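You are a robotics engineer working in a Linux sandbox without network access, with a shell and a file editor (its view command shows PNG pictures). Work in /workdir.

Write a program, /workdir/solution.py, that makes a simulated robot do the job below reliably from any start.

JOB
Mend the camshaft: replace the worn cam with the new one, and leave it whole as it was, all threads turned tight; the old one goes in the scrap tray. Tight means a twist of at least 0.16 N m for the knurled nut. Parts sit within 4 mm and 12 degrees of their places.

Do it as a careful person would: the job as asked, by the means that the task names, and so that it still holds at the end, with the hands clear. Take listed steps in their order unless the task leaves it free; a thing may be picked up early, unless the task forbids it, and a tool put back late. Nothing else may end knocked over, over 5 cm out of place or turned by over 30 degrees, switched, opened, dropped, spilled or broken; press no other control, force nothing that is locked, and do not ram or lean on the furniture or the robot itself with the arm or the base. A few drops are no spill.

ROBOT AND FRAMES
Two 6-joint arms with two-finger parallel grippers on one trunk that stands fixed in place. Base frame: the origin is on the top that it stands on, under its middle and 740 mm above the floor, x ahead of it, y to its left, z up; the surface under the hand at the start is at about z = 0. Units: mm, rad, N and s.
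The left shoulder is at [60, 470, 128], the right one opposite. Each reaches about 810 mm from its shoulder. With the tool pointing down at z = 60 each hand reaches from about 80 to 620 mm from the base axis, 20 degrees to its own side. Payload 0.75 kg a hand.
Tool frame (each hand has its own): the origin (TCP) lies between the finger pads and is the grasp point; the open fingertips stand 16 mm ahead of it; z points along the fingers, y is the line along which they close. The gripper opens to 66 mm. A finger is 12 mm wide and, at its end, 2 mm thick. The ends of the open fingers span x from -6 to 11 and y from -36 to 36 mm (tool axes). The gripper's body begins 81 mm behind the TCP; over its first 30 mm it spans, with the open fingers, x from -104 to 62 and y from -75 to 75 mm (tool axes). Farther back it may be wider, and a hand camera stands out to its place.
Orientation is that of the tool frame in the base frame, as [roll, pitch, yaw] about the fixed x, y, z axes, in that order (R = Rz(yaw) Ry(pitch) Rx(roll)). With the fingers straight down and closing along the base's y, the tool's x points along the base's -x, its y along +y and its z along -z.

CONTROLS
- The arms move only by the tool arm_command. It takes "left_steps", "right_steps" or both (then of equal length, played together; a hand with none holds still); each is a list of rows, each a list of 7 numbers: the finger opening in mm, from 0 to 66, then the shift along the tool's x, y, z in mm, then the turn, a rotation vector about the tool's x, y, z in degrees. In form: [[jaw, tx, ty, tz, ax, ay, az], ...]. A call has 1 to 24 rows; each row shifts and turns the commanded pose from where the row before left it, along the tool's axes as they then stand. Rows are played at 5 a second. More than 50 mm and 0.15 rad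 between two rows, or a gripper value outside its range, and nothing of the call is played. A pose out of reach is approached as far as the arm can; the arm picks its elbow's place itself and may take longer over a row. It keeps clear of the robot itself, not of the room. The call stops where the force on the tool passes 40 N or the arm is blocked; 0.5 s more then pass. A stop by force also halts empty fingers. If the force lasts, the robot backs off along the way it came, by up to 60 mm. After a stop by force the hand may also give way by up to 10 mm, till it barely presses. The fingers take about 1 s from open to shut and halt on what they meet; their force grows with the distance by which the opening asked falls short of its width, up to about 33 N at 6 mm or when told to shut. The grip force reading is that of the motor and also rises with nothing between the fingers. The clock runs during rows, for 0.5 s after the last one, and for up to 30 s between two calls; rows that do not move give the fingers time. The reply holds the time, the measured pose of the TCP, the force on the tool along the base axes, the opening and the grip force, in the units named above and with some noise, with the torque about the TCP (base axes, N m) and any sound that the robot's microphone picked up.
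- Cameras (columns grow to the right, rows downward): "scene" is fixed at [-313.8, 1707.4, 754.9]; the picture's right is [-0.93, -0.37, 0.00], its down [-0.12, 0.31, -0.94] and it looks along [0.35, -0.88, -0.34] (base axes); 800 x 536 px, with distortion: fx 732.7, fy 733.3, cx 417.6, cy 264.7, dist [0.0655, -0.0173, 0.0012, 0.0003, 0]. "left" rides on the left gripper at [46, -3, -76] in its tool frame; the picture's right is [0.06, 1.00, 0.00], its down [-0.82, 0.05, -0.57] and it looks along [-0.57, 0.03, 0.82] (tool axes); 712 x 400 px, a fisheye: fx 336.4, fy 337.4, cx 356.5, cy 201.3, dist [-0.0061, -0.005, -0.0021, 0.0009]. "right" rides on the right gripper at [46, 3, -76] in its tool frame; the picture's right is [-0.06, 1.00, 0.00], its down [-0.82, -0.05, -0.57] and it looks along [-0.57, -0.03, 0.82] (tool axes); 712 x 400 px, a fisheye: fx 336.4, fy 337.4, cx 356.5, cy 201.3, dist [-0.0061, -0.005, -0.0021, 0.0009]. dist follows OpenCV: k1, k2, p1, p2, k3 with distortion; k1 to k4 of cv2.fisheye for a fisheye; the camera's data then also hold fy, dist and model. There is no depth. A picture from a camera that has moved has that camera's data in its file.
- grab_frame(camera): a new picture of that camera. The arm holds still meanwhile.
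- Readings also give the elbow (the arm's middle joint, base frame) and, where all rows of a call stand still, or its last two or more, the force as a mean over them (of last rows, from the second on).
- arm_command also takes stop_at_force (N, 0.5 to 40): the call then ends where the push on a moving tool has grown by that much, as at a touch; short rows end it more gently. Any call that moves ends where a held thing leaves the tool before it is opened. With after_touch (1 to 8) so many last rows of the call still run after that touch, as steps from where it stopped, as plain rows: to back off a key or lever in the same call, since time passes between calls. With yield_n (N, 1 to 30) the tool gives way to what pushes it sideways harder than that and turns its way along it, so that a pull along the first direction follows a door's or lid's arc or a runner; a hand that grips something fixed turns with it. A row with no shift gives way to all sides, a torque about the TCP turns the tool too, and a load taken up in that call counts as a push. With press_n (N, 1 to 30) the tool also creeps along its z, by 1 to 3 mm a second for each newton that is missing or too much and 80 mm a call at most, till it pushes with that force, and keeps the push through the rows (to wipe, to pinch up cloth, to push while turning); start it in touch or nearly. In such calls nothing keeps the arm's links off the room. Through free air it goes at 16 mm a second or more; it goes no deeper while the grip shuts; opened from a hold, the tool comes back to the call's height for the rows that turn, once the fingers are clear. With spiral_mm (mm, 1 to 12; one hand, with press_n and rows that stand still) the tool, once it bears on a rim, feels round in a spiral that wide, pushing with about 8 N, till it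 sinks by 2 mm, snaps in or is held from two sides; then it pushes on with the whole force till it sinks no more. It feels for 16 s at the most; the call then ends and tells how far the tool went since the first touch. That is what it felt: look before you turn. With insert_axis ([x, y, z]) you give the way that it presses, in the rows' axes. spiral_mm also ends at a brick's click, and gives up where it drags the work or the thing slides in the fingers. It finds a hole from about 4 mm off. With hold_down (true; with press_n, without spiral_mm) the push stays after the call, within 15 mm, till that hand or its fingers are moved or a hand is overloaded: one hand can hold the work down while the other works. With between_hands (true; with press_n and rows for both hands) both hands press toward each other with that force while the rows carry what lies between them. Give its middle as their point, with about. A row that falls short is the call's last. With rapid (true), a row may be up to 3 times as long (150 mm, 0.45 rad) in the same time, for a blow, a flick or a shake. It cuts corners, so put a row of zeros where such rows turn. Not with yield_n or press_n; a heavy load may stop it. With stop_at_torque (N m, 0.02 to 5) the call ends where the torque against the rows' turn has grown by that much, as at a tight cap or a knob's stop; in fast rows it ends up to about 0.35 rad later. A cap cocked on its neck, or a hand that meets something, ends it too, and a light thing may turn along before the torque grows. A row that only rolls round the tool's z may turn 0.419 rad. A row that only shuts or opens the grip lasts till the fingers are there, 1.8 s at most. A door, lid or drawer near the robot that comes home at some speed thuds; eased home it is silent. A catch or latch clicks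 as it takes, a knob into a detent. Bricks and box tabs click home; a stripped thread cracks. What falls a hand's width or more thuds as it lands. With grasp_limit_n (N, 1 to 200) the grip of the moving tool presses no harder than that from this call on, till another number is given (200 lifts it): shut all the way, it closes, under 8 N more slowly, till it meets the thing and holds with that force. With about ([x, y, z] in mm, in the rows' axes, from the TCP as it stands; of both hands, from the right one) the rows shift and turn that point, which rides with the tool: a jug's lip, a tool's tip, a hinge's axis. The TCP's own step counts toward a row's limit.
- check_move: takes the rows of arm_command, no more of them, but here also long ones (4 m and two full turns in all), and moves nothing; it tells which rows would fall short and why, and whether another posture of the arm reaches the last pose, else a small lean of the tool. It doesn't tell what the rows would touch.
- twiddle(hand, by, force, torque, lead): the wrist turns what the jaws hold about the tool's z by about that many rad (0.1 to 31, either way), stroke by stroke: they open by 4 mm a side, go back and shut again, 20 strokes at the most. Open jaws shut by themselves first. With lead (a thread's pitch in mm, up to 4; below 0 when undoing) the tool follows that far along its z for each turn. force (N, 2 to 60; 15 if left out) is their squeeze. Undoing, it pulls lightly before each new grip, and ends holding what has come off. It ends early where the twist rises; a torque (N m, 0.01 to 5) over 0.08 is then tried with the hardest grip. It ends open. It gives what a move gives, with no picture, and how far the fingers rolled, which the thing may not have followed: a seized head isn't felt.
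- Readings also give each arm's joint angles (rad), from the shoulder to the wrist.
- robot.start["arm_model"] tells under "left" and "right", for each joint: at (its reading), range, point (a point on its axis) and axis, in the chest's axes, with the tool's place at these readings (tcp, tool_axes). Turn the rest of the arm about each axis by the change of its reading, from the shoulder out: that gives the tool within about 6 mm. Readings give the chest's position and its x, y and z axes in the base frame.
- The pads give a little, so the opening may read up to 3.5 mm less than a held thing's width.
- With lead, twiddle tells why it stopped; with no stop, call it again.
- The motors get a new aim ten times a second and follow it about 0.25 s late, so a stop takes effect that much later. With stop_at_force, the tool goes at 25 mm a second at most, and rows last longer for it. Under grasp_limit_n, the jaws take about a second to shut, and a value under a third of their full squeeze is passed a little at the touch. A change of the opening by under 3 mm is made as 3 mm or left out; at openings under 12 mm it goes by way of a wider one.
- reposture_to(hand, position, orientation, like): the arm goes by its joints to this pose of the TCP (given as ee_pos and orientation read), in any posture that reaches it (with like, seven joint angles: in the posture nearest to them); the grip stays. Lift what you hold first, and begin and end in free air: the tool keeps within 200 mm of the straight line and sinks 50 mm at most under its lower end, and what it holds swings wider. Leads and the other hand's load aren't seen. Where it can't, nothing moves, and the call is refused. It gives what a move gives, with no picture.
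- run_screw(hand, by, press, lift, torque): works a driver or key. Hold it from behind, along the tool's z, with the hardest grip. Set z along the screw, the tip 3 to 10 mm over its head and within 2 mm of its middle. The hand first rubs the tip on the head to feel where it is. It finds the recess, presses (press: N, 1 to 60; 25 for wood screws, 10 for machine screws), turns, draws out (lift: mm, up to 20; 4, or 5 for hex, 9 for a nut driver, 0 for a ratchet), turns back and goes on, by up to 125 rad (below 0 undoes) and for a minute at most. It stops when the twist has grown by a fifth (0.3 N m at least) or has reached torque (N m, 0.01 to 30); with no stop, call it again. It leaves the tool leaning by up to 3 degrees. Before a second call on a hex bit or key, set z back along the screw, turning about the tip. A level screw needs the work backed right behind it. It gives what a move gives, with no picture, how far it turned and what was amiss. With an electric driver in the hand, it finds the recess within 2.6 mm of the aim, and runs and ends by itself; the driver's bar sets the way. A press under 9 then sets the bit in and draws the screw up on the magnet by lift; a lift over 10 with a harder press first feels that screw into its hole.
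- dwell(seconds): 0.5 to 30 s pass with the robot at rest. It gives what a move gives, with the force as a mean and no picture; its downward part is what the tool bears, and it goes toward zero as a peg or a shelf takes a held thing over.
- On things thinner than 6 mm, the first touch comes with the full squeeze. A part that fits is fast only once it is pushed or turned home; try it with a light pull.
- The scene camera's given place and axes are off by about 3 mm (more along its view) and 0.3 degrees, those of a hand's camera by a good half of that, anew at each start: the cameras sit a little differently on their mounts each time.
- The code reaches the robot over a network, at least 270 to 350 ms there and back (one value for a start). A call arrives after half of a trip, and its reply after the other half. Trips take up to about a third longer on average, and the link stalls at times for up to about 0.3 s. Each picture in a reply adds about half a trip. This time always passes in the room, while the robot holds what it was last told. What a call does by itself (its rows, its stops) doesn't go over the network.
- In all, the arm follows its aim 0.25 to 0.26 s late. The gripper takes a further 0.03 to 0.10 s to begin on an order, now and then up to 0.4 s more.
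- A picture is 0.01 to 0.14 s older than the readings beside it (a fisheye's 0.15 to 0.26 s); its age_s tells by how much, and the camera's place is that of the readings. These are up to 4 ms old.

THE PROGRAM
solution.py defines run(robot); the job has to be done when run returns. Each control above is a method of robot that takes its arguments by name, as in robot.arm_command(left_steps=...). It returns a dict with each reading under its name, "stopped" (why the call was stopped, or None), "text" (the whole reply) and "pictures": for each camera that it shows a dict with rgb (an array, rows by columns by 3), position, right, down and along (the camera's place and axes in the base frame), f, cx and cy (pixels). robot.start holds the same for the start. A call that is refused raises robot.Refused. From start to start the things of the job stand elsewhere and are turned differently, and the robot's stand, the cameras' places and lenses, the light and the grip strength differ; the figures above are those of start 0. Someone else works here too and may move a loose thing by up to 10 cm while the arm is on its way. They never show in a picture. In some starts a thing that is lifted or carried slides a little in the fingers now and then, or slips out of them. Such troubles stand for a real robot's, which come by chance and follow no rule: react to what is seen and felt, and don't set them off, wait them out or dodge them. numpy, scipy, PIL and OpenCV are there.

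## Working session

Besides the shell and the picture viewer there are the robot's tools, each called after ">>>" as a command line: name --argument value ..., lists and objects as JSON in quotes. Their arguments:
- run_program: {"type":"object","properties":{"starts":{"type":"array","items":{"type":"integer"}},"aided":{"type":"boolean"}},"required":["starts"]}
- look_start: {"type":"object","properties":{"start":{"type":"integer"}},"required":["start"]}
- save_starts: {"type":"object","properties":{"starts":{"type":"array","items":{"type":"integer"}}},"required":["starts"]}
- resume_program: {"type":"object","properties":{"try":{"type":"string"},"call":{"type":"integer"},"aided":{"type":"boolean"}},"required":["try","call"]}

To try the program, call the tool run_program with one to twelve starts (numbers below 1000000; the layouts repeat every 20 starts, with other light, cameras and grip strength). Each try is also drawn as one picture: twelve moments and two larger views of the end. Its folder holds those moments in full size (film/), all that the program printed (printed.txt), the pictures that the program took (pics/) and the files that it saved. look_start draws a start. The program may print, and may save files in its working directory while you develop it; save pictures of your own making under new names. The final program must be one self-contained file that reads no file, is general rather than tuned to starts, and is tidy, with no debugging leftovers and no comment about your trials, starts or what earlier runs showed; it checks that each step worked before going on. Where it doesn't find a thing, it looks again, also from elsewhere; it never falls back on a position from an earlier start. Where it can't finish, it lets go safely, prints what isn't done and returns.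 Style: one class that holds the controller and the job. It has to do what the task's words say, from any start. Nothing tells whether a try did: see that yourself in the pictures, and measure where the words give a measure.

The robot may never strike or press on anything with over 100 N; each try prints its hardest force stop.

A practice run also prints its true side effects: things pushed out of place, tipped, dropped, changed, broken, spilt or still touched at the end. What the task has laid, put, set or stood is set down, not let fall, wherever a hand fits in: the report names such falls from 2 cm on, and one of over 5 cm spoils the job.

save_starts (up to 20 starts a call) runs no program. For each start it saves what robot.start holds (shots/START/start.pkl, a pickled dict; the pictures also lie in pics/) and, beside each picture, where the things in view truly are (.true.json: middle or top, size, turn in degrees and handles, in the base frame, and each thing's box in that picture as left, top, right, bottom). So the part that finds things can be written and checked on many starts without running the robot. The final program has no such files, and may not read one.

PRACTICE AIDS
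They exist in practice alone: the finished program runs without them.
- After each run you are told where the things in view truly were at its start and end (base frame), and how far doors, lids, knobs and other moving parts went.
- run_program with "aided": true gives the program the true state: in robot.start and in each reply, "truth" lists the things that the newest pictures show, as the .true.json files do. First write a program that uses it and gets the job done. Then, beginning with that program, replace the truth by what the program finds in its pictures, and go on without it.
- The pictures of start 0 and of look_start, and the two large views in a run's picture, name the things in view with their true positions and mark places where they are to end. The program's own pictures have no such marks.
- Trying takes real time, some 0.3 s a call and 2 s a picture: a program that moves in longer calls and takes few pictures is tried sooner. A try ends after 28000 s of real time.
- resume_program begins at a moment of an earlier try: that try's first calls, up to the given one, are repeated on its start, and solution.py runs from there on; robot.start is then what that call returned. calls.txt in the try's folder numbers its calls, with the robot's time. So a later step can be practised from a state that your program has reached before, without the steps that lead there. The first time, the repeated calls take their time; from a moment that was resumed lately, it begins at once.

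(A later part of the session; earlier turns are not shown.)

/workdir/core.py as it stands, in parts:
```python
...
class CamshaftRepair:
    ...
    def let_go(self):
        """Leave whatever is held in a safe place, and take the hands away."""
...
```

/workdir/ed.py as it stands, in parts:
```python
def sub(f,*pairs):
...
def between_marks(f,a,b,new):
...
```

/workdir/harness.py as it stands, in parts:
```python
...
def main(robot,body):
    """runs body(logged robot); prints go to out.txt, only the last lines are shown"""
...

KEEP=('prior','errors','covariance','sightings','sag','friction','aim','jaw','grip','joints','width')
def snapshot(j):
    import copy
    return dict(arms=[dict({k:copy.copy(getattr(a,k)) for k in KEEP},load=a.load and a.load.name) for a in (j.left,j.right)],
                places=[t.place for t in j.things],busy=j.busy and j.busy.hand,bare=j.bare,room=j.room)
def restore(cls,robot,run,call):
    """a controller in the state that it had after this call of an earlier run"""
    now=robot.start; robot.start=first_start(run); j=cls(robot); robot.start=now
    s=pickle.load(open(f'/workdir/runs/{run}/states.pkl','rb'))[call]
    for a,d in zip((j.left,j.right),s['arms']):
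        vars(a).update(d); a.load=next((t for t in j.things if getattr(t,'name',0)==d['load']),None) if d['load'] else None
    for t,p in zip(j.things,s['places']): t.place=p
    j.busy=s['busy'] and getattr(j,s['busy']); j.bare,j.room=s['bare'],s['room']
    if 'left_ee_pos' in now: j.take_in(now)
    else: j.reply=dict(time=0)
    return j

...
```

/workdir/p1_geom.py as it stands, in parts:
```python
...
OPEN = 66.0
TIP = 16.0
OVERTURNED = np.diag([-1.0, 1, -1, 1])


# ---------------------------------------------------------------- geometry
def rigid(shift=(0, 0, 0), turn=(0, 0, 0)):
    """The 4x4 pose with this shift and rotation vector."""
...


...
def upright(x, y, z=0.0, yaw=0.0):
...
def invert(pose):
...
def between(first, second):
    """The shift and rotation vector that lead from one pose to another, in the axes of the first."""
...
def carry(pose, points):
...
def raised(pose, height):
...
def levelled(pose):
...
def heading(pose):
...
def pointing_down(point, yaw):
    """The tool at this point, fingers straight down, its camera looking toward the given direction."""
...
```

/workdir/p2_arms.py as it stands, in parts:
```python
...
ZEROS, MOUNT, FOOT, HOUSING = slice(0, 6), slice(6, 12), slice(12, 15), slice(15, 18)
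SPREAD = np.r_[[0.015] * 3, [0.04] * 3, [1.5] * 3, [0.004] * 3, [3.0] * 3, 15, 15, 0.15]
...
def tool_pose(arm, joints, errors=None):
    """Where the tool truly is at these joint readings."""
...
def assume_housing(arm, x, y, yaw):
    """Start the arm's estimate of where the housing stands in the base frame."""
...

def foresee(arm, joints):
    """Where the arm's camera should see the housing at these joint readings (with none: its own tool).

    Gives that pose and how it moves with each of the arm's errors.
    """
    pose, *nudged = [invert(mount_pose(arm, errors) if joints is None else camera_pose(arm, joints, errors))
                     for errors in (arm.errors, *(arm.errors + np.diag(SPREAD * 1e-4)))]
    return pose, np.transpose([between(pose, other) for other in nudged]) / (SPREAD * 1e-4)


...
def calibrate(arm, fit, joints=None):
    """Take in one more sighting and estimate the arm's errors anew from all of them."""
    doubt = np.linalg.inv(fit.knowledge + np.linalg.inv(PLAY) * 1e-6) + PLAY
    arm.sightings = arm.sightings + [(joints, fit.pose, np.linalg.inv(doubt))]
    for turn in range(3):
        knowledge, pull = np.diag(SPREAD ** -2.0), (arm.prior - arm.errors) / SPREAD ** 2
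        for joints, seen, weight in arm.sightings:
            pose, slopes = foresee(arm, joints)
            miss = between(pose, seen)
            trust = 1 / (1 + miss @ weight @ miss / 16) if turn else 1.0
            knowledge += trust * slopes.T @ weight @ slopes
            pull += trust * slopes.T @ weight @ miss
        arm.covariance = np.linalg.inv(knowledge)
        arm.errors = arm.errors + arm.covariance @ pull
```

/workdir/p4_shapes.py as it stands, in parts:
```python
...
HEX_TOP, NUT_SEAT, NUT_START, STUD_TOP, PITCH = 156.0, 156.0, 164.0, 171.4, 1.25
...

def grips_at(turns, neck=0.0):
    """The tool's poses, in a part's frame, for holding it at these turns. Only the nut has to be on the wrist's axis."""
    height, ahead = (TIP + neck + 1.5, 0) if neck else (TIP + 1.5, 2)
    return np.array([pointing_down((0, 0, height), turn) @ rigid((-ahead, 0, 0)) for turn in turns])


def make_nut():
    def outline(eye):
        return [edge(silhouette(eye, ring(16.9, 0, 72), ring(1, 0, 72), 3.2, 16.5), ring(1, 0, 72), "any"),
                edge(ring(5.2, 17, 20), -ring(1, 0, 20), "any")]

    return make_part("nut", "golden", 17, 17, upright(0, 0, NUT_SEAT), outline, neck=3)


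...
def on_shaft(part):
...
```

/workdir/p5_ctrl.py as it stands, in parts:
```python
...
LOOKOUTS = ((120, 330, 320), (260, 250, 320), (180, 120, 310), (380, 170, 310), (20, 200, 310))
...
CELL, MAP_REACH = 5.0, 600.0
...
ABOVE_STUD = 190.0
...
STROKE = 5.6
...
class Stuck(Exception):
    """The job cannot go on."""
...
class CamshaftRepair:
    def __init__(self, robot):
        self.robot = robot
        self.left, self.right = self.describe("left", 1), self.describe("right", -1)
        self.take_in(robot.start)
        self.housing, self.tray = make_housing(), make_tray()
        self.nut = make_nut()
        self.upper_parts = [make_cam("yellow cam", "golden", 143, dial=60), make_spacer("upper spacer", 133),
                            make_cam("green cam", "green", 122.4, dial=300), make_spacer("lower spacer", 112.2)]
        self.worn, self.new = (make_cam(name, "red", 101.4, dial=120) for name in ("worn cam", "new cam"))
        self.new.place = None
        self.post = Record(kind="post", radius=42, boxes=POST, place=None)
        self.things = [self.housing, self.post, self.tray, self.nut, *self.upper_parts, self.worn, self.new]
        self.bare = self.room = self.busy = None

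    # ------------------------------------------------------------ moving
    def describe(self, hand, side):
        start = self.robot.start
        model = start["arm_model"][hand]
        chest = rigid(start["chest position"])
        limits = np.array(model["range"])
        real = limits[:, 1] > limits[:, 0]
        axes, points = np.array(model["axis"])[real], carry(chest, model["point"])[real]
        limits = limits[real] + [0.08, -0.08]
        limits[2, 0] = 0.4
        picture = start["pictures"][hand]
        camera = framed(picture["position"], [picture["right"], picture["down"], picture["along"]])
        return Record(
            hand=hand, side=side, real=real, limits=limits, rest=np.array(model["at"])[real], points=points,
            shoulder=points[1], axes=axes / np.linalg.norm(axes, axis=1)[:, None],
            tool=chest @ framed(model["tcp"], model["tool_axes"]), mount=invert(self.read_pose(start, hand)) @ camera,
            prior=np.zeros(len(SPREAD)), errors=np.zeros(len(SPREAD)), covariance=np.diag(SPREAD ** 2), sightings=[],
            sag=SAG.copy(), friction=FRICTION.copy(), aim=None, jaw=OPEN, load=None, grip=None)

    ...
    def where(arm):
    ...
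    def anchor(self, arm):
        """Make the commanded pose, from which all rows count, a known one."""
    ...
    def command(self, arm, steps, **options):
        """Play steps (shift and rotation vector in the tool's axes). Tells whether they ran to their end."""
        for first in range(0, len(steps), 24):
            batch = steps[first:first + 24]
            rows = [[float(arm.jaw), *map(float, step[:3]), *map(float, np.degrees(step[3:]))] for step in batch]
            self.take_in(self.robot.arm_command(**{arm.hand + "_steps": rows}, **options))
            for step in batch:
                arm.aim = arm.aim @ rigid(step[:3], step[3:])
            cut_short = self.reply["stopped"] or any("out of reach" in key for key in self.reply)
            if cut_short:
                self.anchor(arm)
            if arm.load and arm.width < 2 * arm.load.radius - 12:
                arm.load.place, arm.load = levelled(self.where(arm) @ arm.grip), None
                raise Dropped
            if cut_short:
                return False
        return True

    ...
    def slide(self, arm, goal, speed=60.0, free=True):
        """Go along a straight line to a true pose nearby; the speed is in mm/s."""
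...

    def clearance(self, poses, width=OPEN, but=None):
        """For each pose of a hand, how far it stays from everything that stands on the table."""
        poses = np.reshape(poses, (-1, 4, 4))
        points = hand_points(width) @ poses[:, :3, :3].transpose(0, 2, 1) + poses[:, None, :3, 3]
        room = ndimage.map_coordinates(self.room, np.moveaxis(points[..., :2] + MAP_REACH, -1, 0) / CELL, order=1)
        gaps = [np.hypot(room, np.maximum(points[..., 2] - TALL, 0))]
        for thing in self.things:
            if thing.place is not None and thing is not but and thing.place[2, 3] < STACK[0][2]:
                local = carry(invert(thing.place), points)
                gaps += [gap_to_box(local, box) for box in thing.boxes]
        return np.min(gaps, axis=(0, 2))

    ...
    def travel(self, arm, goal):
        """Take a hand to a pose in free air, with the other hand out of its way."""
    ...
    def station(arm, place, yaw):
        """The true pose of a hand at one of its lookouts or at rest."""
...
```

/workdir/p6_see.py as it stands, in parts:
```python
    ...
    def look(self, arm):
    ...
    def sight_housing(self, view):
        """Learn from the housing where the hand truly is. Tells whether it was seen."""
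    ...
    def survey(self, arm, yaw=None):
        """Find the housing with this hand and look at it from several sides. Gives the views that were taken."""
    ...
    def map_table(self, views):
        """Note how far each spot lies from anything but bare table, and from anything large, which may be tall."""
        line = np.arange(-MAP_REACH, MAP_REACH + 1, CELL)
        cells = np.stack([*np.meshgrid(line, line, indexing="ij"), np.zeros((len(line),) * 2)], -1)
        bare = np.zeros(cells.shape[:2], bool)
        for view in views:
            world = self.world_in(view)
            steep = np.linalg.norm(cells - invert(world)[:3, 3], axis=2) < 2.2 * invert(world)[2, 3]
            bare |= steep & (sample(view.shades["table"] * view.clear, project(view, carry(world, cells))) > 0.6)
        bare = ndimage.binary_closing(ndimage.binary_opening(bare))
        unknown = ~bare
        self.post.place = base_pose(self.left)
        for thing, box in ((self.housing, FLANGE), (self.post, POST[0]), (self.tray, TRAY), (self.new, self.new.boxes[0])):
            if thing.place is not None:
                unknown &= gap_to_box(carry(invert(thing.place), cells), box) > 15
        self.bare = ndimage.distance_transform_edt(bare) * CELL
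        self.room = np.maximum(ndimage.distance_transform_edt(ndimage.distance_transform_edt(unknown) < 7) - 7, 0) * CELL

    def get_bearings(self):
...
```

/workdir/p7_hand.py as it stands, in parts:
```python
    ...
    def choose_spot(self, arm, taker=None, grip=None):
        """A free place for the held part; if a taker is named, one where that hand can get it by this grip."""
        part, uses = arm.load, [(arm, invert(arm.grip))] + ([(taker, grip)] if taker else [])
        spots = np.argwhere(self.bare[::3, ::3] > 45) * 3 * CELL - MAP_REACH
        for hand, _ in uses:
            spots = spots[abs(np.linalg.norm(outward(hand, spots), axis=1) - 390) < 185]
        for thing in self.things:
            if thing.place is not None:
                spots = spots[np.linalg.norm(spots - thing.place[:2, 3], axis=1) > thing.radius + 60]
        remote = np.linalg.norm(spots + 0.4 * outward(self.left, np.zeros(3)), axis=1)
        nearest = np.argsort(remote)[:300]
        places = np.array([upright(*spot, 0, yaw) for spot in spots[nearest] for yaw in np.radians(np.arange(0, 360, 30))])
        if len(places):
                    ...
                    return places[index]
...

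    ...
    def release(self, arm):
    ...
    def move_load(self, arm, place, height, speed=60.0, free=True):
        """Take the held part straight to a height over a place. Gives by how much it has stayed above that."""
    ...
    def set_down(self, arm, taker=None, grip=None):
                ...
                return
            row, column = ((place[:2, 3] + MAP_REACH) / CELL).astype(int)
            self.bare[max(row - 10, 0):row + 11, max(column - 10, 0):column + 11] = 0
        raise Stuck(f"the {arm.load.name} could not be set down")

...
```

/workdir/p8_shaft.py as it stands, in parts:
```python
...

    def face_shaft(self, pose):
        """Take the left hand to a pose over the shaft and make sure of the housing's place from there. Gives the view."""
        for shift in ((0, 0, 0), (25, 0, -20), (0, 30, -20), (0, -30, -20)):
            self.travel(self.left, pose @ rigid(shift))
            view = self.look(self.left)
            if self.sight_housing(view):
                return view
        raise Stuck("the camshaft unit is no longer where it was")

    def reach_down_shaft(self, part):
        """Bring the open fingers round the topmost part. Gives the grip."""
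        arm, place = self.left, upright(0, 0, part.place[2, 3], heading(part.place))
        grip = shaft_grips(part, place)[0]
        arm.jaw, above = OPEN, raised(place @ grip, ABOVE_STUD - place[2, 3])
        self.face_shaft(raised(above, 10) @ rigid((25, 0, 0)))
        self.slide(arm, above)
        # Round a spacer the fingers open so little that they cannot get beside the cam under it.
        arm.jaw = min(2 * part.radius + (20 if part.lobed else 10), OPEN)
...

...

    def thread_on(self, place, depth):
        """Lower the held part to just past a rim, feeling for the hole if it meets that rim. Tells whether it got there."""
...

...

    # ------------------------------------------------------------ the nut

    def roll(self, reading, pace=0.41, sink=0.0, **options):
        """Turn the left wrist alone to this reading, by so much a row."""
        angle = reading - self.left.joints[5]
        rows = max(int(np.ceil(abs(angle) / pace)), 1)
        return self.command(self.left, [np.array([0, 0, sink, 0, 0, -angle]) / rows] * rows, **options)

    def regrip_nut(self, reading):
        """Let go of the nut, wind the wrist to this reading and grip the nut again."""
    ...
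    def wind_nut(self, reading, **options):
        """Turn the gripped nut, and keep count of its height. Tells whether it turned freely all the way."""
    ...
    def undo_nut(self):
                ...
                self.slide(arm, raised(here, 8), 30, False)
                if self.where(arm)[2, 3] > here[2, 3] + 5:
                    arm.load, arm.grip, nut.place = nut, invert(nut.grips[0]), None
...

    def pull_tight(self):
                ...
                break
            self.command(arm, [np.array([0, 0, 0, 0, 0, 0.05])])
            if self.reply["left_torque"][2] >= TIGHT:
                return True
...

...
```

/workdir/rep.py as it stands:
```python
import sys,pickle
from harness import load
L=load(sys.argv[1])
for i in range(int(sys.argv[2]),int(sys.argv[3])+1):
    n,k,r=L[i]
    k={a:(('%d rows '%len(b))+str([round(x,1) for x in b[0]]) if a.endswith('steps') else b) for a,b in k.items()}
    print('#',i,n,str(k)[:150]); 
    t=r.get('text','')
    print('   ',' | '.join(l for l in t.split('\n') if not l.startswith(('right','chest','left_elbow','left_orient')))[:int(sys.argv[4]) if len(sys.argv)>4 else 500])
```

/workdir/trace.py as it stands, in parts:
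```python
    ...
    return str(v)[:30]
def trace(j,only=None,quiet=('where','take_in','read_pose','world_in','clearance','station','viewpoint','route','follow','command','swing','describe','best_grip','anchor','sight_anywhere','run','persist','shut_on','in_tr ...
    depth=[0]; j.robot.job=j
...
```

View /workdir/runs/022_start23/film.png

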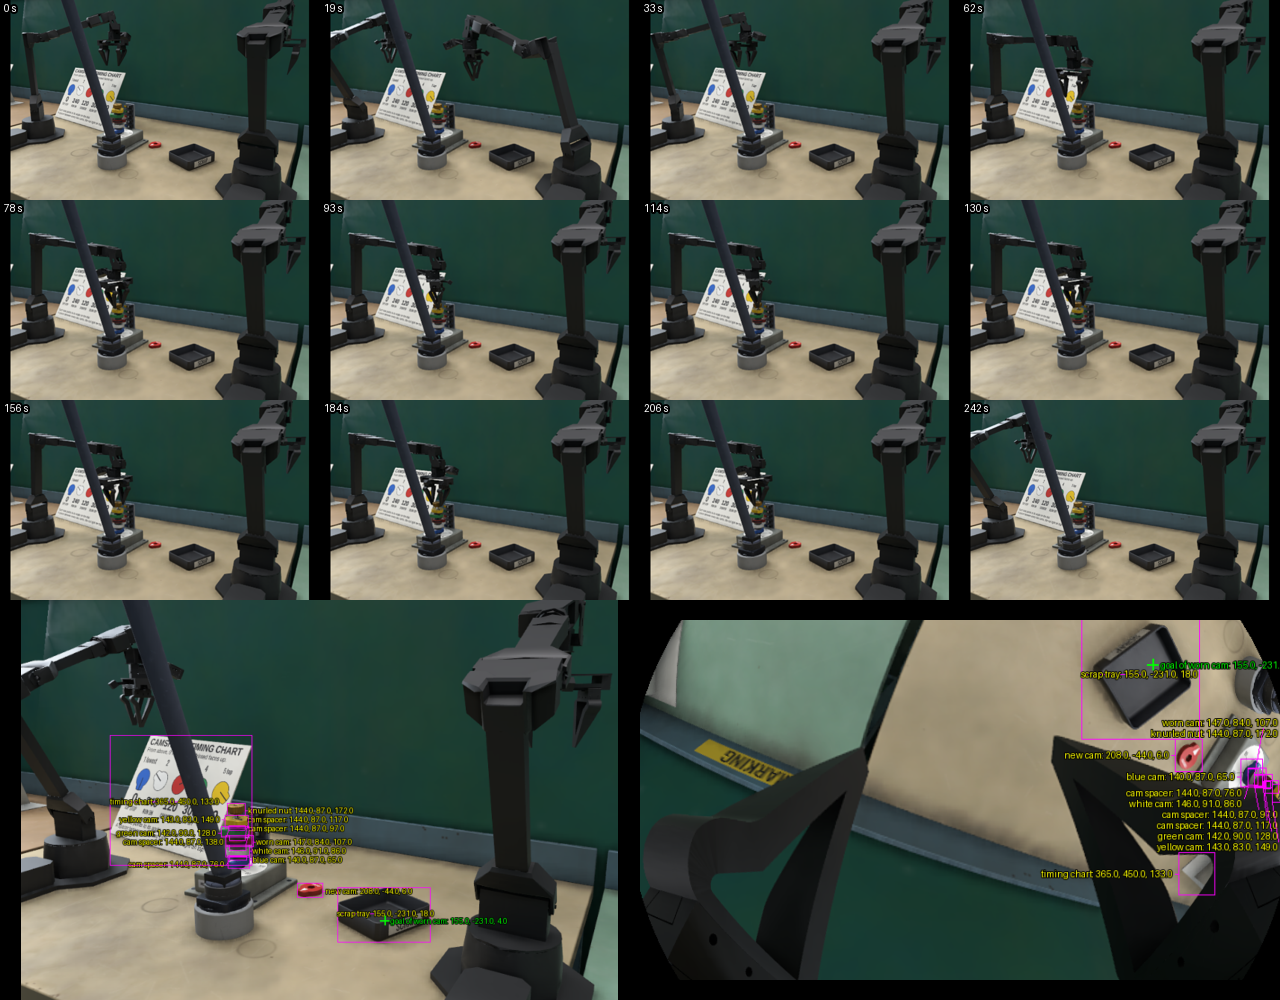

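```bash
cd /workdir && sed -i "s/if not l.startswith(('right','chest','left_elbow','left_orient'))/if not l.startswith(('right','chest','left_elbow','left_orient','left joints allow'))/" rep.py && grep -E "^#2(1[5-9]|2[0-5]) " runs/022_start20/out.txt | cut -c1-170; python3 rep.py 022_start20 220 223 700;  python3 rep.py 022_start20 352 355 700; for s in 20 21 22; do grep -E "thread_on|pull_tight|sight_load" runs/022_start$s/out.txt | cut -c1-150; done
```

```text
#219         sight_load view -> None [ 0.1  0.1 19.5][ 0.2 -0.5  0.1] fit 58 0.64 [ 1.9  0.1 -2. ][-0.2 -0.5 -0.1]
#219       sight_housing view -> True  fit 84 0.91 [-0.1  0.   0.3][-0. -0. -0.]
#219     move_load left (0 0 112.2 0) 175.4 -> -1.8 [-0.6 -0.7 -1.8][-0.   0.1 -0.1] F[ 2 -6  2]
#220       move_load left (0 0 112.2 0) 161.0 25 False -> 3.3 [-0.6 -1.   3.3][-0.3 -0.2 -0.1] F[ 1 -1  3]
#220     thread_on (0 0 112.2 0) 161.0 -> True q6 1.10 T -0.03 (3 -1 128.7 -1)
#222       move_load left (0 0 112.2 0) 148.0 25 False -> -39.1 [  2.6  -0.6 -39.1][-0.3  0.1 -1.8] F[1 2 1]
#222     thread_on (0 0 112.2 0) 148.0 -> True q6 1.09 T -0.03 (3 -1 128.4 -2)
#224     move_load left (0 0 112.2 0) 111.2 40 False -> -2.3 [ 1.7 -0.  -2.3][ 0.1 -0.4  0.2] F[ 3 -3 -2]
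#225     release left -> None 
# 220 arm_command {'left_steps': '5 rows [0.0, 0.1, -0.6, 4.5, -0.2, 0.0, 0.2]'}
    time: 432.4 | left_ee_pos: [246.3, 94.8, 183.9] | left_contact_force: [0.9, -1.3, 2.7] | left_torque: [0.18, 0.06, 0.0] | left_width: 30.8 | left_finger_force: 32.7 | left_joint angles: [1.093, 0.229, 0.0, 1.419, 0.038, 1.525, 1.131]
# 221 arm_command {'left_steps': '3 rows [0.0, 0.0, 0.0, 0.0, 0.0, 0.0, 0.0]', 'press_n': 6, 'spiral_mm': 5}
    time: 453.4 | left_ee_pos: [249.3, 94.7, 129.0] | left_contact_force: [-11.3, 16.3, 12.5] | left_mean force: [1.52, 1.26, 7.66] | left_torque: [-0.04, -0.04, -0.03] | left_width: 30.5 | left_finger_force: 32.8 | left_joint angles: [1.086, 0.271, 0.0, 1.545, 0.04, 1.37, 1.105] | the left tool went since the first touch: [0.8, -1.3, -1.0]
# 222 arm_command {'left_steps': '10 rows [0.0, -3.8, -2.9, 42.3, 0.5, -0.1, 1.0]'}
    time: 454.6 | left_ee_pos: [249.6, 95.1, 128.6] | left_contact_force: [0.0, 1.9, 2.3] | left_torque: [-0.07, -0.09, 0.0] | left_width: 30.5 | left_finger_force: 32.8 | left_joint angles: [1.084, 0.264, 0.0, 1.555, 0.042, 1.356, 1.093] | stops so far: 1, the hardest at 47 N | stopped in row 2 (left hand): the force on the tool passed its limit at 47 N (the readings are from after the stop); the commanded pose is now the measured one
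# 223 reposture_to {'hand': 'left', 'position': [248.52535043677887, 92.93006295942769, 135.3240571307078], 'orientation': [-3.1333358333155883, -0.04009087559693736, -3
    time: 455.6 | left_ee_pos: [249.6, 95.1, 128.6] | left_contact_force: [0.7, 1.5, 1.4] | left_torque: [-0.08, -0.07, -0.03] | left_width: 30.5 | left_finger_force: 33.4 | left_joint angles: [1.084, 0.264, 0.0, 1.555, 0.042, 1.356, 1.094] | stops so far: 1, the hardest at 47 N
# 352 arm_command {'left_steps': '24 rows [0.0, 0.0, 0.0, 0.0, 0.0, 0.0, 8.0]', 'stop_at_torque': 0.14}
    time: 713.0 | left_ee_pos: [246.7, 95.8, 178.0] | left_contact_force: [1.5, -2.1, 0.1] | left_torque: [-0.13, 0.15, 0.05] | left_width: 33.3 | left_finger_force: 32.6 | left_joint angles: [1.094, 0.229, 0.0, 1.44, 0.031, 1.504, -0.559] | stops so far: 1, the hardest at 47 N
# 353 arm_command {'left_steps': '16 rows [0.0, 0.0, 0.0, 0.0, 0.0, 0.0, 8.0]', 'stop_at_torque': 0.14}
    time: 715.2 | left_ee_pos: [246.3, 95.5, 177.9] | left_contact_force: [0.4, -0.8, -0.7] | left_torque: [0.17, 0.08, -0.24] | left_width: 33.0 | left_finger_force: 32.4 | left_joint angles: [1.094, 0.229, 0.0, 1.442, 0.031, 1.503, -1.316] | stops so far: 1, the hardest at 47 N | stopped in row 7 (left hand): the torque grew by the amount asked; the commanded pose is now the measured one
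# 354 reposture_to {'hand': 'left', 'position': [246.4415333043911, 94.55095135999238, 187.6883434912687], 'orientation': [-3.1265062672957167, 0.028334272557652973, 0.7
    time: 716.2 | left_ee_pos: [246.3, 95.5, 177.9] | left_contact_force: [1.8, -2.6, -1.1] | left_torque: [0.08, 0.02, -0.02] | left_width: 33.0 | left_finger_force: 33.3 | left_joint angles: [1.094, 0.229, 0.0, 1.442, 0.031, 1.503, -1.316] | stops so far: 1, the hardest at 47 N
# 355 arm_command {'left_steps': '1 rows [0.0, 0.0, 0.0, 0.0, 0.0, 0.0, 2.9]'}
    time: 717.3 | left_ee_pos: [246.3, 95.5, 177.9] | left_contact_force: [0.2, -2.0, -0.2] | left_torque: [0.06, 0.01, 0.32] | left_width: 33.0 | left_finger_force: 32.8 | left_joint angles: [1.094, 0.229, 0.0, 1.442, 0.031, 1.503, -1.325] | stops so far: 1, the hardest at 47 N
#80       sight_load view -> None [-0.3  0.1 21.8][ 0.1 -0.6  0. ] fit 64 0.70 [ 0.3  0.1 -1.3][-0.1 -0.6 -0. ]
#95       sight_load view -> None [ 1.5  0.1 15.5][ -0.5   0.  149.5] fit 67 0.76 [-0.4  0.2  2. ][0.1 0.4 0.5]
#110       sight_load view -> None [ 0.8  0.3 19.2][-0.4 -0.1 -0.1] fit 60 0.67 [ 1.2  0.3 -1.7][ 0.4 -0.1  0.1]
#125       sight_load view -> None [ 2.6  0.1 15.3][   0.6    0.6 -149. ] fit 72 0.83 [0.5 0.2 2.2][ 0.3  0.5 -1. ]
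#141       sight_load view -> None [ 0.5  0.1 18.4][-0.  -0.2 -0. ] fit 64 0.71 [ 1.5  0.1 -0.9][ 0.  -0.2  0. ]
#157       sight_load view -> None [ 3.   0.1 18.6][-0.2  0.  30.8] fit 59 0.70 [-0.9 -0.4 -1.1][ 0.2  0.1 -0.8]
#172         sight_load view -> None [-0.  -0.1 16.8][-0.1  0.1 30.6] fit 60 0.71 [1.8 0.9 0.7][ 0.1  0.1 -0.6]
#185         sight_load view -> None [ 1.5 -0.  18.4][-0.2 -0.2  0.1] fit 56 0.68 [ 0.5 -0.  -0.9][ 0.2 -0.2 -0.1]
#201         sight_load view -> None [ 2.   0.1 17.2][-0.  -0.3 31. ] fit 59 0.70 [-0.   0.1  0.3][ 0.1 -0.3 -1. ]
#202     thread_on (0 0 101.4 -60) 161.0 -> True q6 0.63 T -0.01 (2 -1 178.4 -29)
#203     thread_on (0 0 101.4 -60) 148.0 -> True q6 0.63 T -0.04 (2 -1 165.3 -29)
#219         sight_load view -> None [ 0.1  0.1 19.5][ 0.2 -0.5  0.1] fit 58 0.64 [ 1.9  0.1 -2. ][-0.2 -0.5 -0.1]
#220     thread_on (0 0 112.2 0) 161.0 -> True q6 1.10 T -0.03 (3 -1 128.7 -1)
#222     thread_on (0 0 112.2 0) 148.0 -> True q6 1.09 T -0.03 (3 -1 128.4 -2)
#239         sight_load view -> None [ 1.4  0.1 16.3][   2.3    0.  -150. ] fit 72 0.82 [-0.5 -0.4  1.2][-0.4  1.6  0. ]
#240     thread_on (0 0 122.4 120) 161.0 -> True q6 0.60 T 0.01 (0 -2 178.5 -30)
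#241     thread_on (0 0 122.4 120) 148.0 -> True q6 0.61 T -0.04 (1 -1 163.8 -30)
#269         sight_load view -> None [ 0.1  0.1 18.1][ 0.2 -0.4  0.1] fit 62 0.69 [ 1.9  0.1 -0.6][-0.2 -0.4 -0.1]
#270     thread_on (0 0 133.0 0) 161.0 -> True q6 1.14 T -0.01 (-0 0 176.4 0)
#271     thread_on (0 0 133.0 0) 148.0 -> True q6 1.14 T 0.0 (1 0 164.5 1)
#286         sight_load view -> None [ 1.3  0.1 16.5][ -0.2   0.1 153. ] fit 61 0.70 [-0.7  0.3  1. ][-0.   0.1 -3. ]
#287     thread_on (0 0 143.0 -120) 161.0 -> True q6 1.71 T 0.03 (0 2 177.3 33)
#288     thread_on (0 0 143.0 -120) 148.0 -> True q6 1.71 T -0.01 (1 1 163.6 33)
#302           sight_load view -> None [-1.2  0.  19.2][-0.  -0.1  0. ] fit 61 0.66 [1.2 0.  1.3][ 0.  -0.1 -0. ]
#303       thread_on (0 0 156.0 0) 164.0 -> True q6 1.14 T -0.03 (-1 0 183.8 0)
#355     pull_tight  -> True q6 -1.33 T 0.32 (-0 -0 177.8 -141)
#80       sight_load view -> None [ 0.4  0.3 21. ][-0.1  0.8 -0. ] fit 59 0.64 [-0.4  0.3 -0.5][0.1 0.8 0. ]
#95       sight_load view -> None [ 2.3  0.1 14.8][ -0.1   0.3 149.6] fit 65 0.74 [ 0.2 -0.2  2.7][-0.2  0.1  0.4]
#109       sight_load view -> None [-0.9  0.3 18.9][-0.3 -0.4 -0.1] fit 64 0.71 [ 2.9  0.3 -1.4][ 0.3 -0.4  0.1]
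#124       sight_load view -> None [ 0.9  0.1 15.3][   1.1    0.4 -148.4] fit 69 0.79 [-0.9 -0.6  2.2][ 0.1  0.9 -1.6]
#139       sight_load view -> None [ 1.2 -0.2 17.2][ 0.3  2.2 -0.4] fit 62 0.69 [ 0.8 -0.2  0.3][-0.3  2.2  0.4]
#154       sight_load view -> None [-0.2  0.  14.9][-0.3 -0.5 30.8] fit 57 0.69 [1.8 1.1 2.6][ 0.4 -0.4 -0.8]
#169         sight_load view -> None [ 0.6 -0.3 17.7][-0.4 -0.2 30.6] fit 55 0.65 [ 1.4  0.4 -0.2][ 0.4 -0.1 -0.6]
#184         sight_load view -> None [ 0.2 -0.3 17.6][   1.2    0.5 -150.2] fit 74 0.85 [-1.7 -0.6 -0.1][0.1 1.  0.2]
#201         sight_load view -> None [-2.5  0.2 16.8][-0.1 -0.5 32.5] fit 59 0.71 [3.8 2.4 0.7][ 0.2 -0.5 -2.5]
#202     thread_on (0 0 101.4 -60) 161.0 -> True q6 0.87 T -0.01 (-1 1 177.0 -28)
#203     thread_on (0 0 101.4 -60) 148.0 -> True q6 0.87 T -0.01 (-2 1 162.9 -28)
#219         sight_load view -> None [ 0.8  0.1 18.7][-0.  -3.8 -0.2] fit 55 0.61 [ 1.2  0.1 -1.2][ 0.  -3.8  0.2]
#220     thread_on (0 0 112.2 0) 161.0 -> True q6 1.31 T 0.0 (2 1 178.2 -0)
#221     thread_on (0 0 112.2 0) 148.0 -> True q6 1.31 T -0.01 (3 0 165.9 -0)
#237         sight_load view -> None [ 0.6  0.2 18.7][   1.4    0.2 -150.2] fit 72 0.82 [-1.1 -0.8 -1.2][-0.1  1.   0.2]
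#238     thread_on (0 0 122.4 120) 161.0 -> True q6 0.82 T 0.01 (1 -1 180.2 -30)
#239     thread_on (0 0 122.4 120) 148.0 -> True q6 0.82 T 0.03 (1 -1 165.8 -30)
#254         sight_load view -> None [-0.3  0.  18.4][ 0.2 -0.4  0.2] fit 63 0.70 [ 2.3  0.  -0.9][-0.2 -0.4 -0.2]
#255     thread_on (0 0 133.0 0) 161.0 -> True q6 1.35 T 0.03 (-0 -0 179.8 0)
#256     thread_on (0 0 133.0 0) 148.0 -> True q6 1.35 T -0.03 (1 0 165.5 0)
#271         sight_load view -> None [ 1.5  0.  16.3][ -0.5   0.3 149. ] fit 61 0.69 [-0.5  0.3  1.2][-0.1  0.4  1. ]
#272     thread_on (0 0 143.0 -120) 161.0 -> True q6 1.85 T 0.0 (0 0 177.4 29)
#273     thread_on (0 0 143.0 -120) 148.0 -> True q6 1.86 T 0.06 (1 1 165.4 29)
#287           sight_load view -> None [-0.7  0.2 17.8][-0.1  1.4  0.2] fit 55 0.60 [0.7 0.2 2.7][ 0.1  1.4 -0.2]
#288       thread_on (0 0 156.0 0) 164.0 -> True q6 1.37 T 0.02 (-1 -0 181.1 0)
#334     pull_tight  -> True q6 -1.65 T 0.33 (-0 -0 179.1 -172)
#76       sight_load view -> None [ 1.2  0.2 21.2][ 0.   0.9 -0. ] fit 60 0.65 [-1.2  0.2 -0.7][-0.   0.9  0. ]
#91       sight_load view -> None [ 1.4  0.1 15.6][ -0.4  -0.3 149.4] fit 65 0.74 [-0.6  0.2  1.9][0.3 0.2 0.6]
#105       sight_load view -> None [ 0.1  0.1 19.4][-0.  -0.3 -0. ] fit 58 0.64 [ 1.9  0.1 -1.9][ 0.  -0.3  0. ]
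#121       sight_load view -> None [ 2.5  0.1 17. ][   0.4    1.  -148.6] fit 73 0.82 [0.5 0.1 0.5][ 0.6  0.5 -1.4]
#137       sight_load view -> None [ 0.8  0.3 17.9][-0.3 -0.1 -0. ] fit 67 0.74 [ 1.2  0.3 -0.4][ 0.3 -0.1  0. ]
#153       sight_load view -> None [ 1.5  0.1 17.6][-0.  -0.2 31. ] fit 57 0.68 [ 0.4  0.3 -0.1][ 0.1 -0.1 -1. ]
#169         sight_load view -> None [ 3.4 -0.  17.5][ 0.2 -0.1  0.7] fit 48 0.59 [-1.4 -0.   0. ][-0.2 -0.1 -0.7]
#186         sight_load view -> None [ 2.3  0.2 16.5][-0.  -0.1 30.6] fit 59 0.69 [-0.3 -0.   1. ][ 0.1 -0.  -0.6]
#187     thread_on (0 0 101.4 -60) 161.0 -> True q6 0.52 T -0.01 (2 -1 177.5 -29)
#188     thread_on (0 0 101.4 -60) 148.0 -> True q6 0.51 T 0.02 (3 -1 164.9 -30)
#203         sight_load view -> None [ 0.2  0.2 18.3][ 0.3 -1.5  0.4] fit 50 0.56 [ 1.8  0.2 -0.8][-0.3 -1.5 -0.4]
#204     thread_on (0 0 112.2 0) 161.0 -> True q6 1.03 T -0.03 (0 -0 178.3 0)
#205     thread_on (0 0 112.2 0) 148.0 -> True q6 1.03 T -0.01 (2 0 165.2 1)
#220         sight_load view -> None [ 1.5  0.2 18.2][   2.1    0.4 -150.1] fit 75 0.83 [-0.4 -0.4 -0.7][-0.1  1.5  0.1]
#221     thread_on (0 0 122.4 120) 161.0 -> True q6 0.51 T -0.01 (1 0 177.6 -30)
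#222     thread_on (0 0 122.4 120) 148.0 -> True q6 0.50 T 0.01 (2 -1 165.6 -30)
#238         sight_load view -> None [ 1.   0.2 17.9][ 0.2 -1.2  0.3] fit 58 0.64 [ 1.   0.2 -0.4][-0.2 -1.2 -0.3]
#239     thread_on (0 0 133.0 0) 161.0 -> True q6 1.02 T 0.0 (0 1 177.0 0)
#240     thread_on (0 0 133.0 0) 148.0 -> True q6 1.02 T 0.05 (3 0 163.9 0)
#255         sight_load view -> None [ 2.   0.1 16.7][  0.6  -0.  150.3] fit 73 0.83 [-0.  -0.1  0.8][-0.1 -0.4 -0.3]
#258         sight_load view -> None [ 1.9  0.1 16.8][  0.3  -0.3 150.2] fit 67 0.75 [-0.1  0.  -0.1][ 0.2 -0.3  0.1]
#259     thread_on (0 0 143.0 -120) 161.0 -> True q6 1.55 T -0.03 (2 0 178.0 30)
#260     thread_on (0 0 143.0 -120) 148.0 -> True q6 1.55 T 0.02 (2 1 163.4 30)
#275           sight_load view -> None [ 0.2  0.2 17.8][ 0.   1.2 -0. ] fit 51 0.55 [-0.2  0.2  2.7][-0.   1.2  0. ]
#276       thread_on (0 0 156.0 0) 164.0 -> True q6 1.04 T -0.04 (1 0 179.7 -0)
#321     pull_tight  -> True q6 -1.63 T 0.35 (0 -0 179.3 -152)
```

```bash
cd /workdir && python3 - <<'E'
from ed import *
sub('p2_arms.py',
'''        knowledge, pull = np.diag(SPREAD ** -2.0), (arm.prior - arm.errors) / SPREAD ** 2
''','''        knowledge = np.linalg.inv(arm.prior_covariance)
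        pull = knowledge @ (arm.prior - arm.errors)
''',
'''def foresee(arm, joints):''','''def loosen(arm, share):
    """Allow for the housing having moved since it was last seen, by this share of the first doubt about its place."""
    leeway = np.zeros(len(SPREAD))
    leeway[HOUSING] = share * SPREAD[HOUSING]
    arm.covariance = arm.covariance + np.diag(leeway ** 2)
    arm.prior, arm.prior_covariance, arm.sightings = arm.errors.copy(), arm.covariance, []


def foresee(arm, joints):''')
sub('p5_ctrl.py',
'''            prior=np.zeros(len(SPREAD)), errors=np.zeros(len(SPREAD)), covariance=np.diag(SPREAD ** 2), sightings=[],
''','''            prior=np.zeros(len(SPREAD)), prior_covariance=np.diag(SPREAD ** 2), sightings=[],
            errors=np.zeros(len(SPREAD)), covariance=np.diag(SPREAD ** 2),
''',
'''        self.bare = self.room = self.busy = None
''','''        self.table = Record(place=np.eye(4), bare=None, room=None)
        self.busy = None
''',
'''            if cut_short:
                self.anchor(arm)
''','''            if cut_short or "press_n" in options:
                self.anchor(arm)
''',
'''        room = ndimage.map_coordinates(self.room, np.moveaxis(points[..., :2] + MAP_REACH, -1, 0) / CELL, order=1)
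''','''        room = ndimage.map_coordinates(self.table.room, np.moveaxis(self.cells_at(points), -1, 0), order=1)
''',
'''    def clearance(self''','''    def cells_at(self, points):
        return (carry(invert(self.table.place), points)[..., :2] + MAP_REACH) / CELL

    def clearance(self''')
sub('p6_see.py',
'''        self.bare = ndimage.distance_transform_edt(bare) * CELL
        self.room = np.maximum(ndimage.distance_transform_edt(ndimage.distance_transform_edt(unknown) < 7) - 7, 0) * CELL
''','''        large = ndimage.distance_transform_edt(unknown) >= 7
        self.table.bare = ndimage.distance_transform_edt(bare) * CELL
        self.table.room = np.maximum(ndimage.distance_transform_edt(~large) - 7, 0) * CELL

    def shift_frame(self, shift):
        """The frame has moved with the housing: give all that has stayed behind its place in the new frame."""
        for thing in (*self.things, self.table):
            if thing is self.table or thing.place is not None and not on_shaft(thing):
                thing.place = shift @ thing.place
        x, y, yaw = self.right.errors[HOUSING]
        housing = upright(x, y, 0, yaw) @ invert(shift)
        assume_housing(self.right, *housing[:2, 3], heading(housing))
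''')
sub('p7_hand.py',
'''        spots = np.argwhere(self.bare[::3, ::3] > 45) * 3 * CELL - MAP_REACH
''','''        free = np.argwhere(self.table.bare[::3, ::3, None] > 45) * 3 * CELL - [MAP_REACH, MAP_REACH, 0]
        spots = carry(self.table.place, free)[:, :2]
''',
'''            row, column = ((place[:2, 3] + MAP_REACH) / CELL).astype(int)
            self.bare[''','''            row, column = self.cells_at(place[:3, 3]).astype(int)
            self.table.bare[''')
between_marks('p8_shaft.py','    def face_shaft','    def reach_down_shaft','''    def face_shaft(self, pose):
        """Take the left hand to a pose over the shaft and make sure of the housing's place from there. Gives the view."""
        arm = self.left
        for shift, leeway in (((0, 0, 0), 0.04), ((25, 0, -20), 0.3), ((0, 30, -20), 1), ((0, -30, -20), 1)) * 2:
            self.travel(arm, pose @ rigid(shift))
            view, before = self.look(arm), arm.errors
            loosen(arm, leeway)
            seen = self.sight_housing(view)
            if not seen and shift[1] < 0:
                self.travel(arm, self.station(arm, LOOKOUTS[0], -np.pi / 2))
                self.survey(arm)
            self.shift_frame(levelled(self.where(arm) @ invert(tool_pose(arm, arm.joints, before))))
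            if seen:
                return view
        raise Stuck("the camshaft unit cannot be made out")

''')
between_marks('p8_shaft.py','    def thread_on','    # ------------------------------------------------------------ the nut','''    def thread_on(self, place, rim):
        """Lower the held part past a rim, feeling for the hole if it meets that rim. Tells whether it got past."""
        def past():
            return (self.where(self.left) @ self.left.grip)[2, 3] < rim - 3

        if not past():
            self.move_load(self.left, place, rim - 8, 25, False)
        if not past():
            self.command(self.left, [np.zeros(6)] * 3, press_n=6, spiral_mm=5)
        return past()

    def put_on(self, part):
        """Put the held part on the shaft: a cam or spacer on its seat, the nut on the start of its thread."""
        arm, seat = self.left, part.seat[2, 3]
        for twist in (0, 0, 0.06, -0.06, 0.12, -0.12):
            place = part.seat @ upright(0, 0, 0, twist)
            self.face_shaft(raised(place, ABOVE_STUD - 5 - seat) @ invert(arm.grip))
            self.move_load(arm, place, STUD_TOP + 4)
            seated = self.thread_on(place, STUD_TOP)
            if part is not self.nut:
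                seated = seated and self.thread_on(place, HEX_TOP) and self.move_load(arm, place, seat - 1, 40, False) < 5
            if seated:
                self.release(arm)
                part.place = part.seat if part is not self.nut else upright(0, 0, NUT_START)
                return
            self.move_load(arm, place, ABOVE_STUD, 50, False)
        raise Stuck(f"the {part.name} does not go onto the shaft")

''')
sub('p8_shaft.py',
'''        """Turn the left wrist alone to this reading, by so much a row."""
        angle = reading - self.left.joints[5]
        rows = max(int(np.ceil(abs(angle) / pace)), 1)
        return self.command(self.left, [np.array([0, 0, sink, 0, 0, -angle]) / rows] * rows, **options)
''','''        """Turn the left hand about the middle of its pads, by so much a row, till the wrist has this reading."""
        angle = reading - self.left.joints[5]
        rows = max(int(np.ceil(abs(angle) / pace)), 1)
        turned = rigid((PAD_MIDDLE, 0, sink / rows), (0, 0, -angle / rows)) @ rigid((-PAD_MIDDLE, 0, 0))
        return self.command(self.left, [between(np.eye(4), turned)] * rows, **options)
''',
'''                if self.where(arm)[2, 3] > here[2, 3] + 5:''','''                if self.where(arm)[2, 3] > here[2, 3] + 3:''',
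'''            self.command(arm, [np.array([0, 0, 0, 0, 0, 0.05])])
''','''            self.roll(arm.joints[5] - 0.05)
''')
between_marks('p4_shapes.py','def grips_at','def make_nut','''def grips_at(turns, neck=0.0):
    """The tool's poses, in a part's frame, for holding it at these turns."""
    return np.array([pointing_down((0, 0, TIP + neck + 1.5), turn) @ rigid((-PAD_MIDDLE, 0, 0)) for turn in turns])


''')
sub('p1_geom.py','TIP = 16.0\n','TIP = 16.0\n# The middle of the pads lies this far along the tool\'s x.\nPAD_MIDDLE = 2.5\n')
sub('harness.py',"KEEP=('prior',","KEEP=('prior','prior_covariance',","bare=j.bare,room=j.room)","table=copy.copy(j.table))","j.bare,j.room=s['bare'],s['room']","j.table=s['table']")
sub('trace.py',"'wind_nut'))","'wind_nut','cells_at','shift_frame'))")
E
python3 build.py; cat > solution.py <<'E'
for f in ('core','harness','trace'): exec(open('/workdir/%s.py'%f).read())
def run(robot): main(robot,body)
def body(r):
    j=CamshaftRepair(r); trace(j); j.get_bearings(); a=j.left
    j.reach_down_shaft(j.nut)
    for k in range(5):
        j.regrip_nut(-STROKE/2); j.wind_nut(STROKE/2)
        if k>1:
            here=j.where(a); j.slide(a,raised(here,8),30,False); print('Stopped rise',j.where(a)[2,3]-here[2,3],j.reply['left_contact_force']); j.slide(a,here,30,False)
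    j.let_go()
E
```

```text
(no output)
```

>>> run_program --starts '[23,22]' --aided true

```text
start 23: the program ran to its end; ended at 141 s after 69 calls; force stops 0; side effects: none; picture: runs/023_start23/film.png
truly, at the start (base frame, mm): blue cam middle [141.0, 90.0, 65.0], turned -90.0 degrees; cam spacer middle [145.0, 90.0, 76.0], turned -90.0 degrees; white cam middle [147.0, 93.0, 86.0], turned 150.0 degrees; cam spacer middle [145.0, 90.0, 97.0], turned -90.0 degrees; new cam middle [208.0, -44.0, 6.0], turned -105.0 degrees; cam spacer middle [145.0, 90.0, 117.0], turned -90.0 degrees; green cam middle [143.0, 93.0, 128.0], turned -150.0 degrees; cam spacer middle [145.0, 90.0, 138.0], turned -90.0 degrees; yellow cam middle [143.0, 87.0, 149.0], turned -30.0 degrees; knurled nut middle [145.0, 90.0, 165.0], turned -90.0 degrees; worn cam middle [147.0, 87.0, 107.0], turned 30.0 degrees; scrap tray top [155.0, -231.0, 4.0], turned -22.0 degrees; cam switch housing middle [157.0, 90.0, 85.0], turned -90.0 degrees; timing chart middle [365.0, 450.0, 133.0], turned -99.0 degrees; scrap tray middle [155.0, -231.0, 18.0], turned -22.0 degrees
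truly, at the end (base frame, mm): blue cam middle [141.0, 90.0, 65.0], turned -90.0 degrees; cam spacer middle [145.0, 90.0, 76.0], turned -90.0 degrees; white cam middle [147.0, 94.0, 86.0], turned 150.0 degrees; cam spacer middle [145.0, 90.0, 97.0], turned -90.0 degrees; new cam middle [208.0, -44.0, 6.0], turned -105.0 degrees; cam spacer middle [145.0, 90.0, 117.0], turned -90.0 degrees; green cam middle [143.0, 94.0, 128.0], turned -150.0 degrees; cam spacer middle [145.0, 90.0, 138.0], turned -90.0 degrees; yellow cam middle [143.0, 87.0, 149.0], turned -35.0 degrees; knurled nut middle [145.0, 90.0, 170.0], turned 59.0 degrees; worn cam middle [147.0, 87.0, 107.0], turned 30.0 degrees; scrap tray top [155.0, -231.0, 4.0], turned -22.0 degrees; timing chart middle [365.0, 450.0, 133.0], turned -99.0 degrees; scrap tray middle [155.0, -231.0, 18.0], turned -22.0 degrees
Stopped rise 1.997996686291657 [-0.3, 3.3, -21.7]
Stopped rise 2.3935088597614254 [-0.6, 3.9, -22.1]
Stopped rise 1.4992393316722712 [-0.5, 1.4, -20.8]

start 22: the program ran to its end; ended at 143 s after 66 calls; force stops 0; side effects: none; picture: runs/023_start22/film.png
truly, at the start (base frame, mm): blue cam middle [291.0, 90.0, 65.0], turned -90.0 degrees; cam spacer middle [295.0, 90.0, 76.0], turned -90.0 degrees; white cam middle [297.0, 93.0, 86.0], turned 150.0 degrees; cam spacer middle [295.0, 90.0, 97.0], turned -90.0 degrees; new cam middle [116.0, -59.0, 6.0], turned 70.0 degrees; cam spacer middle [295.0, 90.0, 117.0], turned -90.0 degrees; green cam middle [293.0, 93.0, 128.0], turned -150.0 degrees; cam spacer middle [295.0, 90.0, 138.0], turned -90.0 degrees; yellow cam middle [293.0, 87.0, 149.0], turned -30.0 degrees; knurled nut middle [295.0, 90.0, 165.0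], turned -90.0 degrees; worn cam middle [297.0, 87.0, 107.0], turned 30.0 degrees; scrap tray top [347.0, -124.0, 4.0], turned -108.0 degrees; cam switch housing middle [307.0, 90.0, 85.0], turned -90.0 degrees; timing chart middle [499.0, 443.0, 133.0], turned -83.0 degrees
truly, at the end (base frame, mm): blue cam middle [291.0, 90.0, 65.0], turned -90.0 degrees; cam spacer middle [295.0, 90.0, 76.0], turned -90.0 degrees; white cam middle [297.0, 94.0, 86.0], turned 150.0 degrees; cam spacer middle [295.0, 90.0, 97.0], turned -90.0 degrees; new cam middle [116.0, -59.0, 6.0], turned 70.0 degrees; cam spacer middle [295.0, 90.0, 117.0], turned -90.0 degrees; green cam middle [293.0, 94.0, 128.0], turned -150.0 degrees; cam spacer middle [295.0, 90.0, 138.0], turned -90.0 degrees; yellow cam middle [293.0, 87.0, 149.0], turned -30.0 degrees; knurled nut middle [295.0, 90.0, 170.0], turned 80.0 degrees; worn cam middle [297.0, 87.0, 107.0], turned 30.0 degrees; scrap tray top [347.0, -124.0, 4.0], turned -108.0 degrees; timing chart middle [499.0, 443.0, 133.0], turned -83.0 degrees
Stopped rise 0.8928791789296042 [-2.7, 4.0, -20.3]
Stopped rise 0.21314069411459968 [-3.2, 3.9, -21.3]
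Stopped rise 1.113246432198082 [-3.1, 5.6, -19.0]
```

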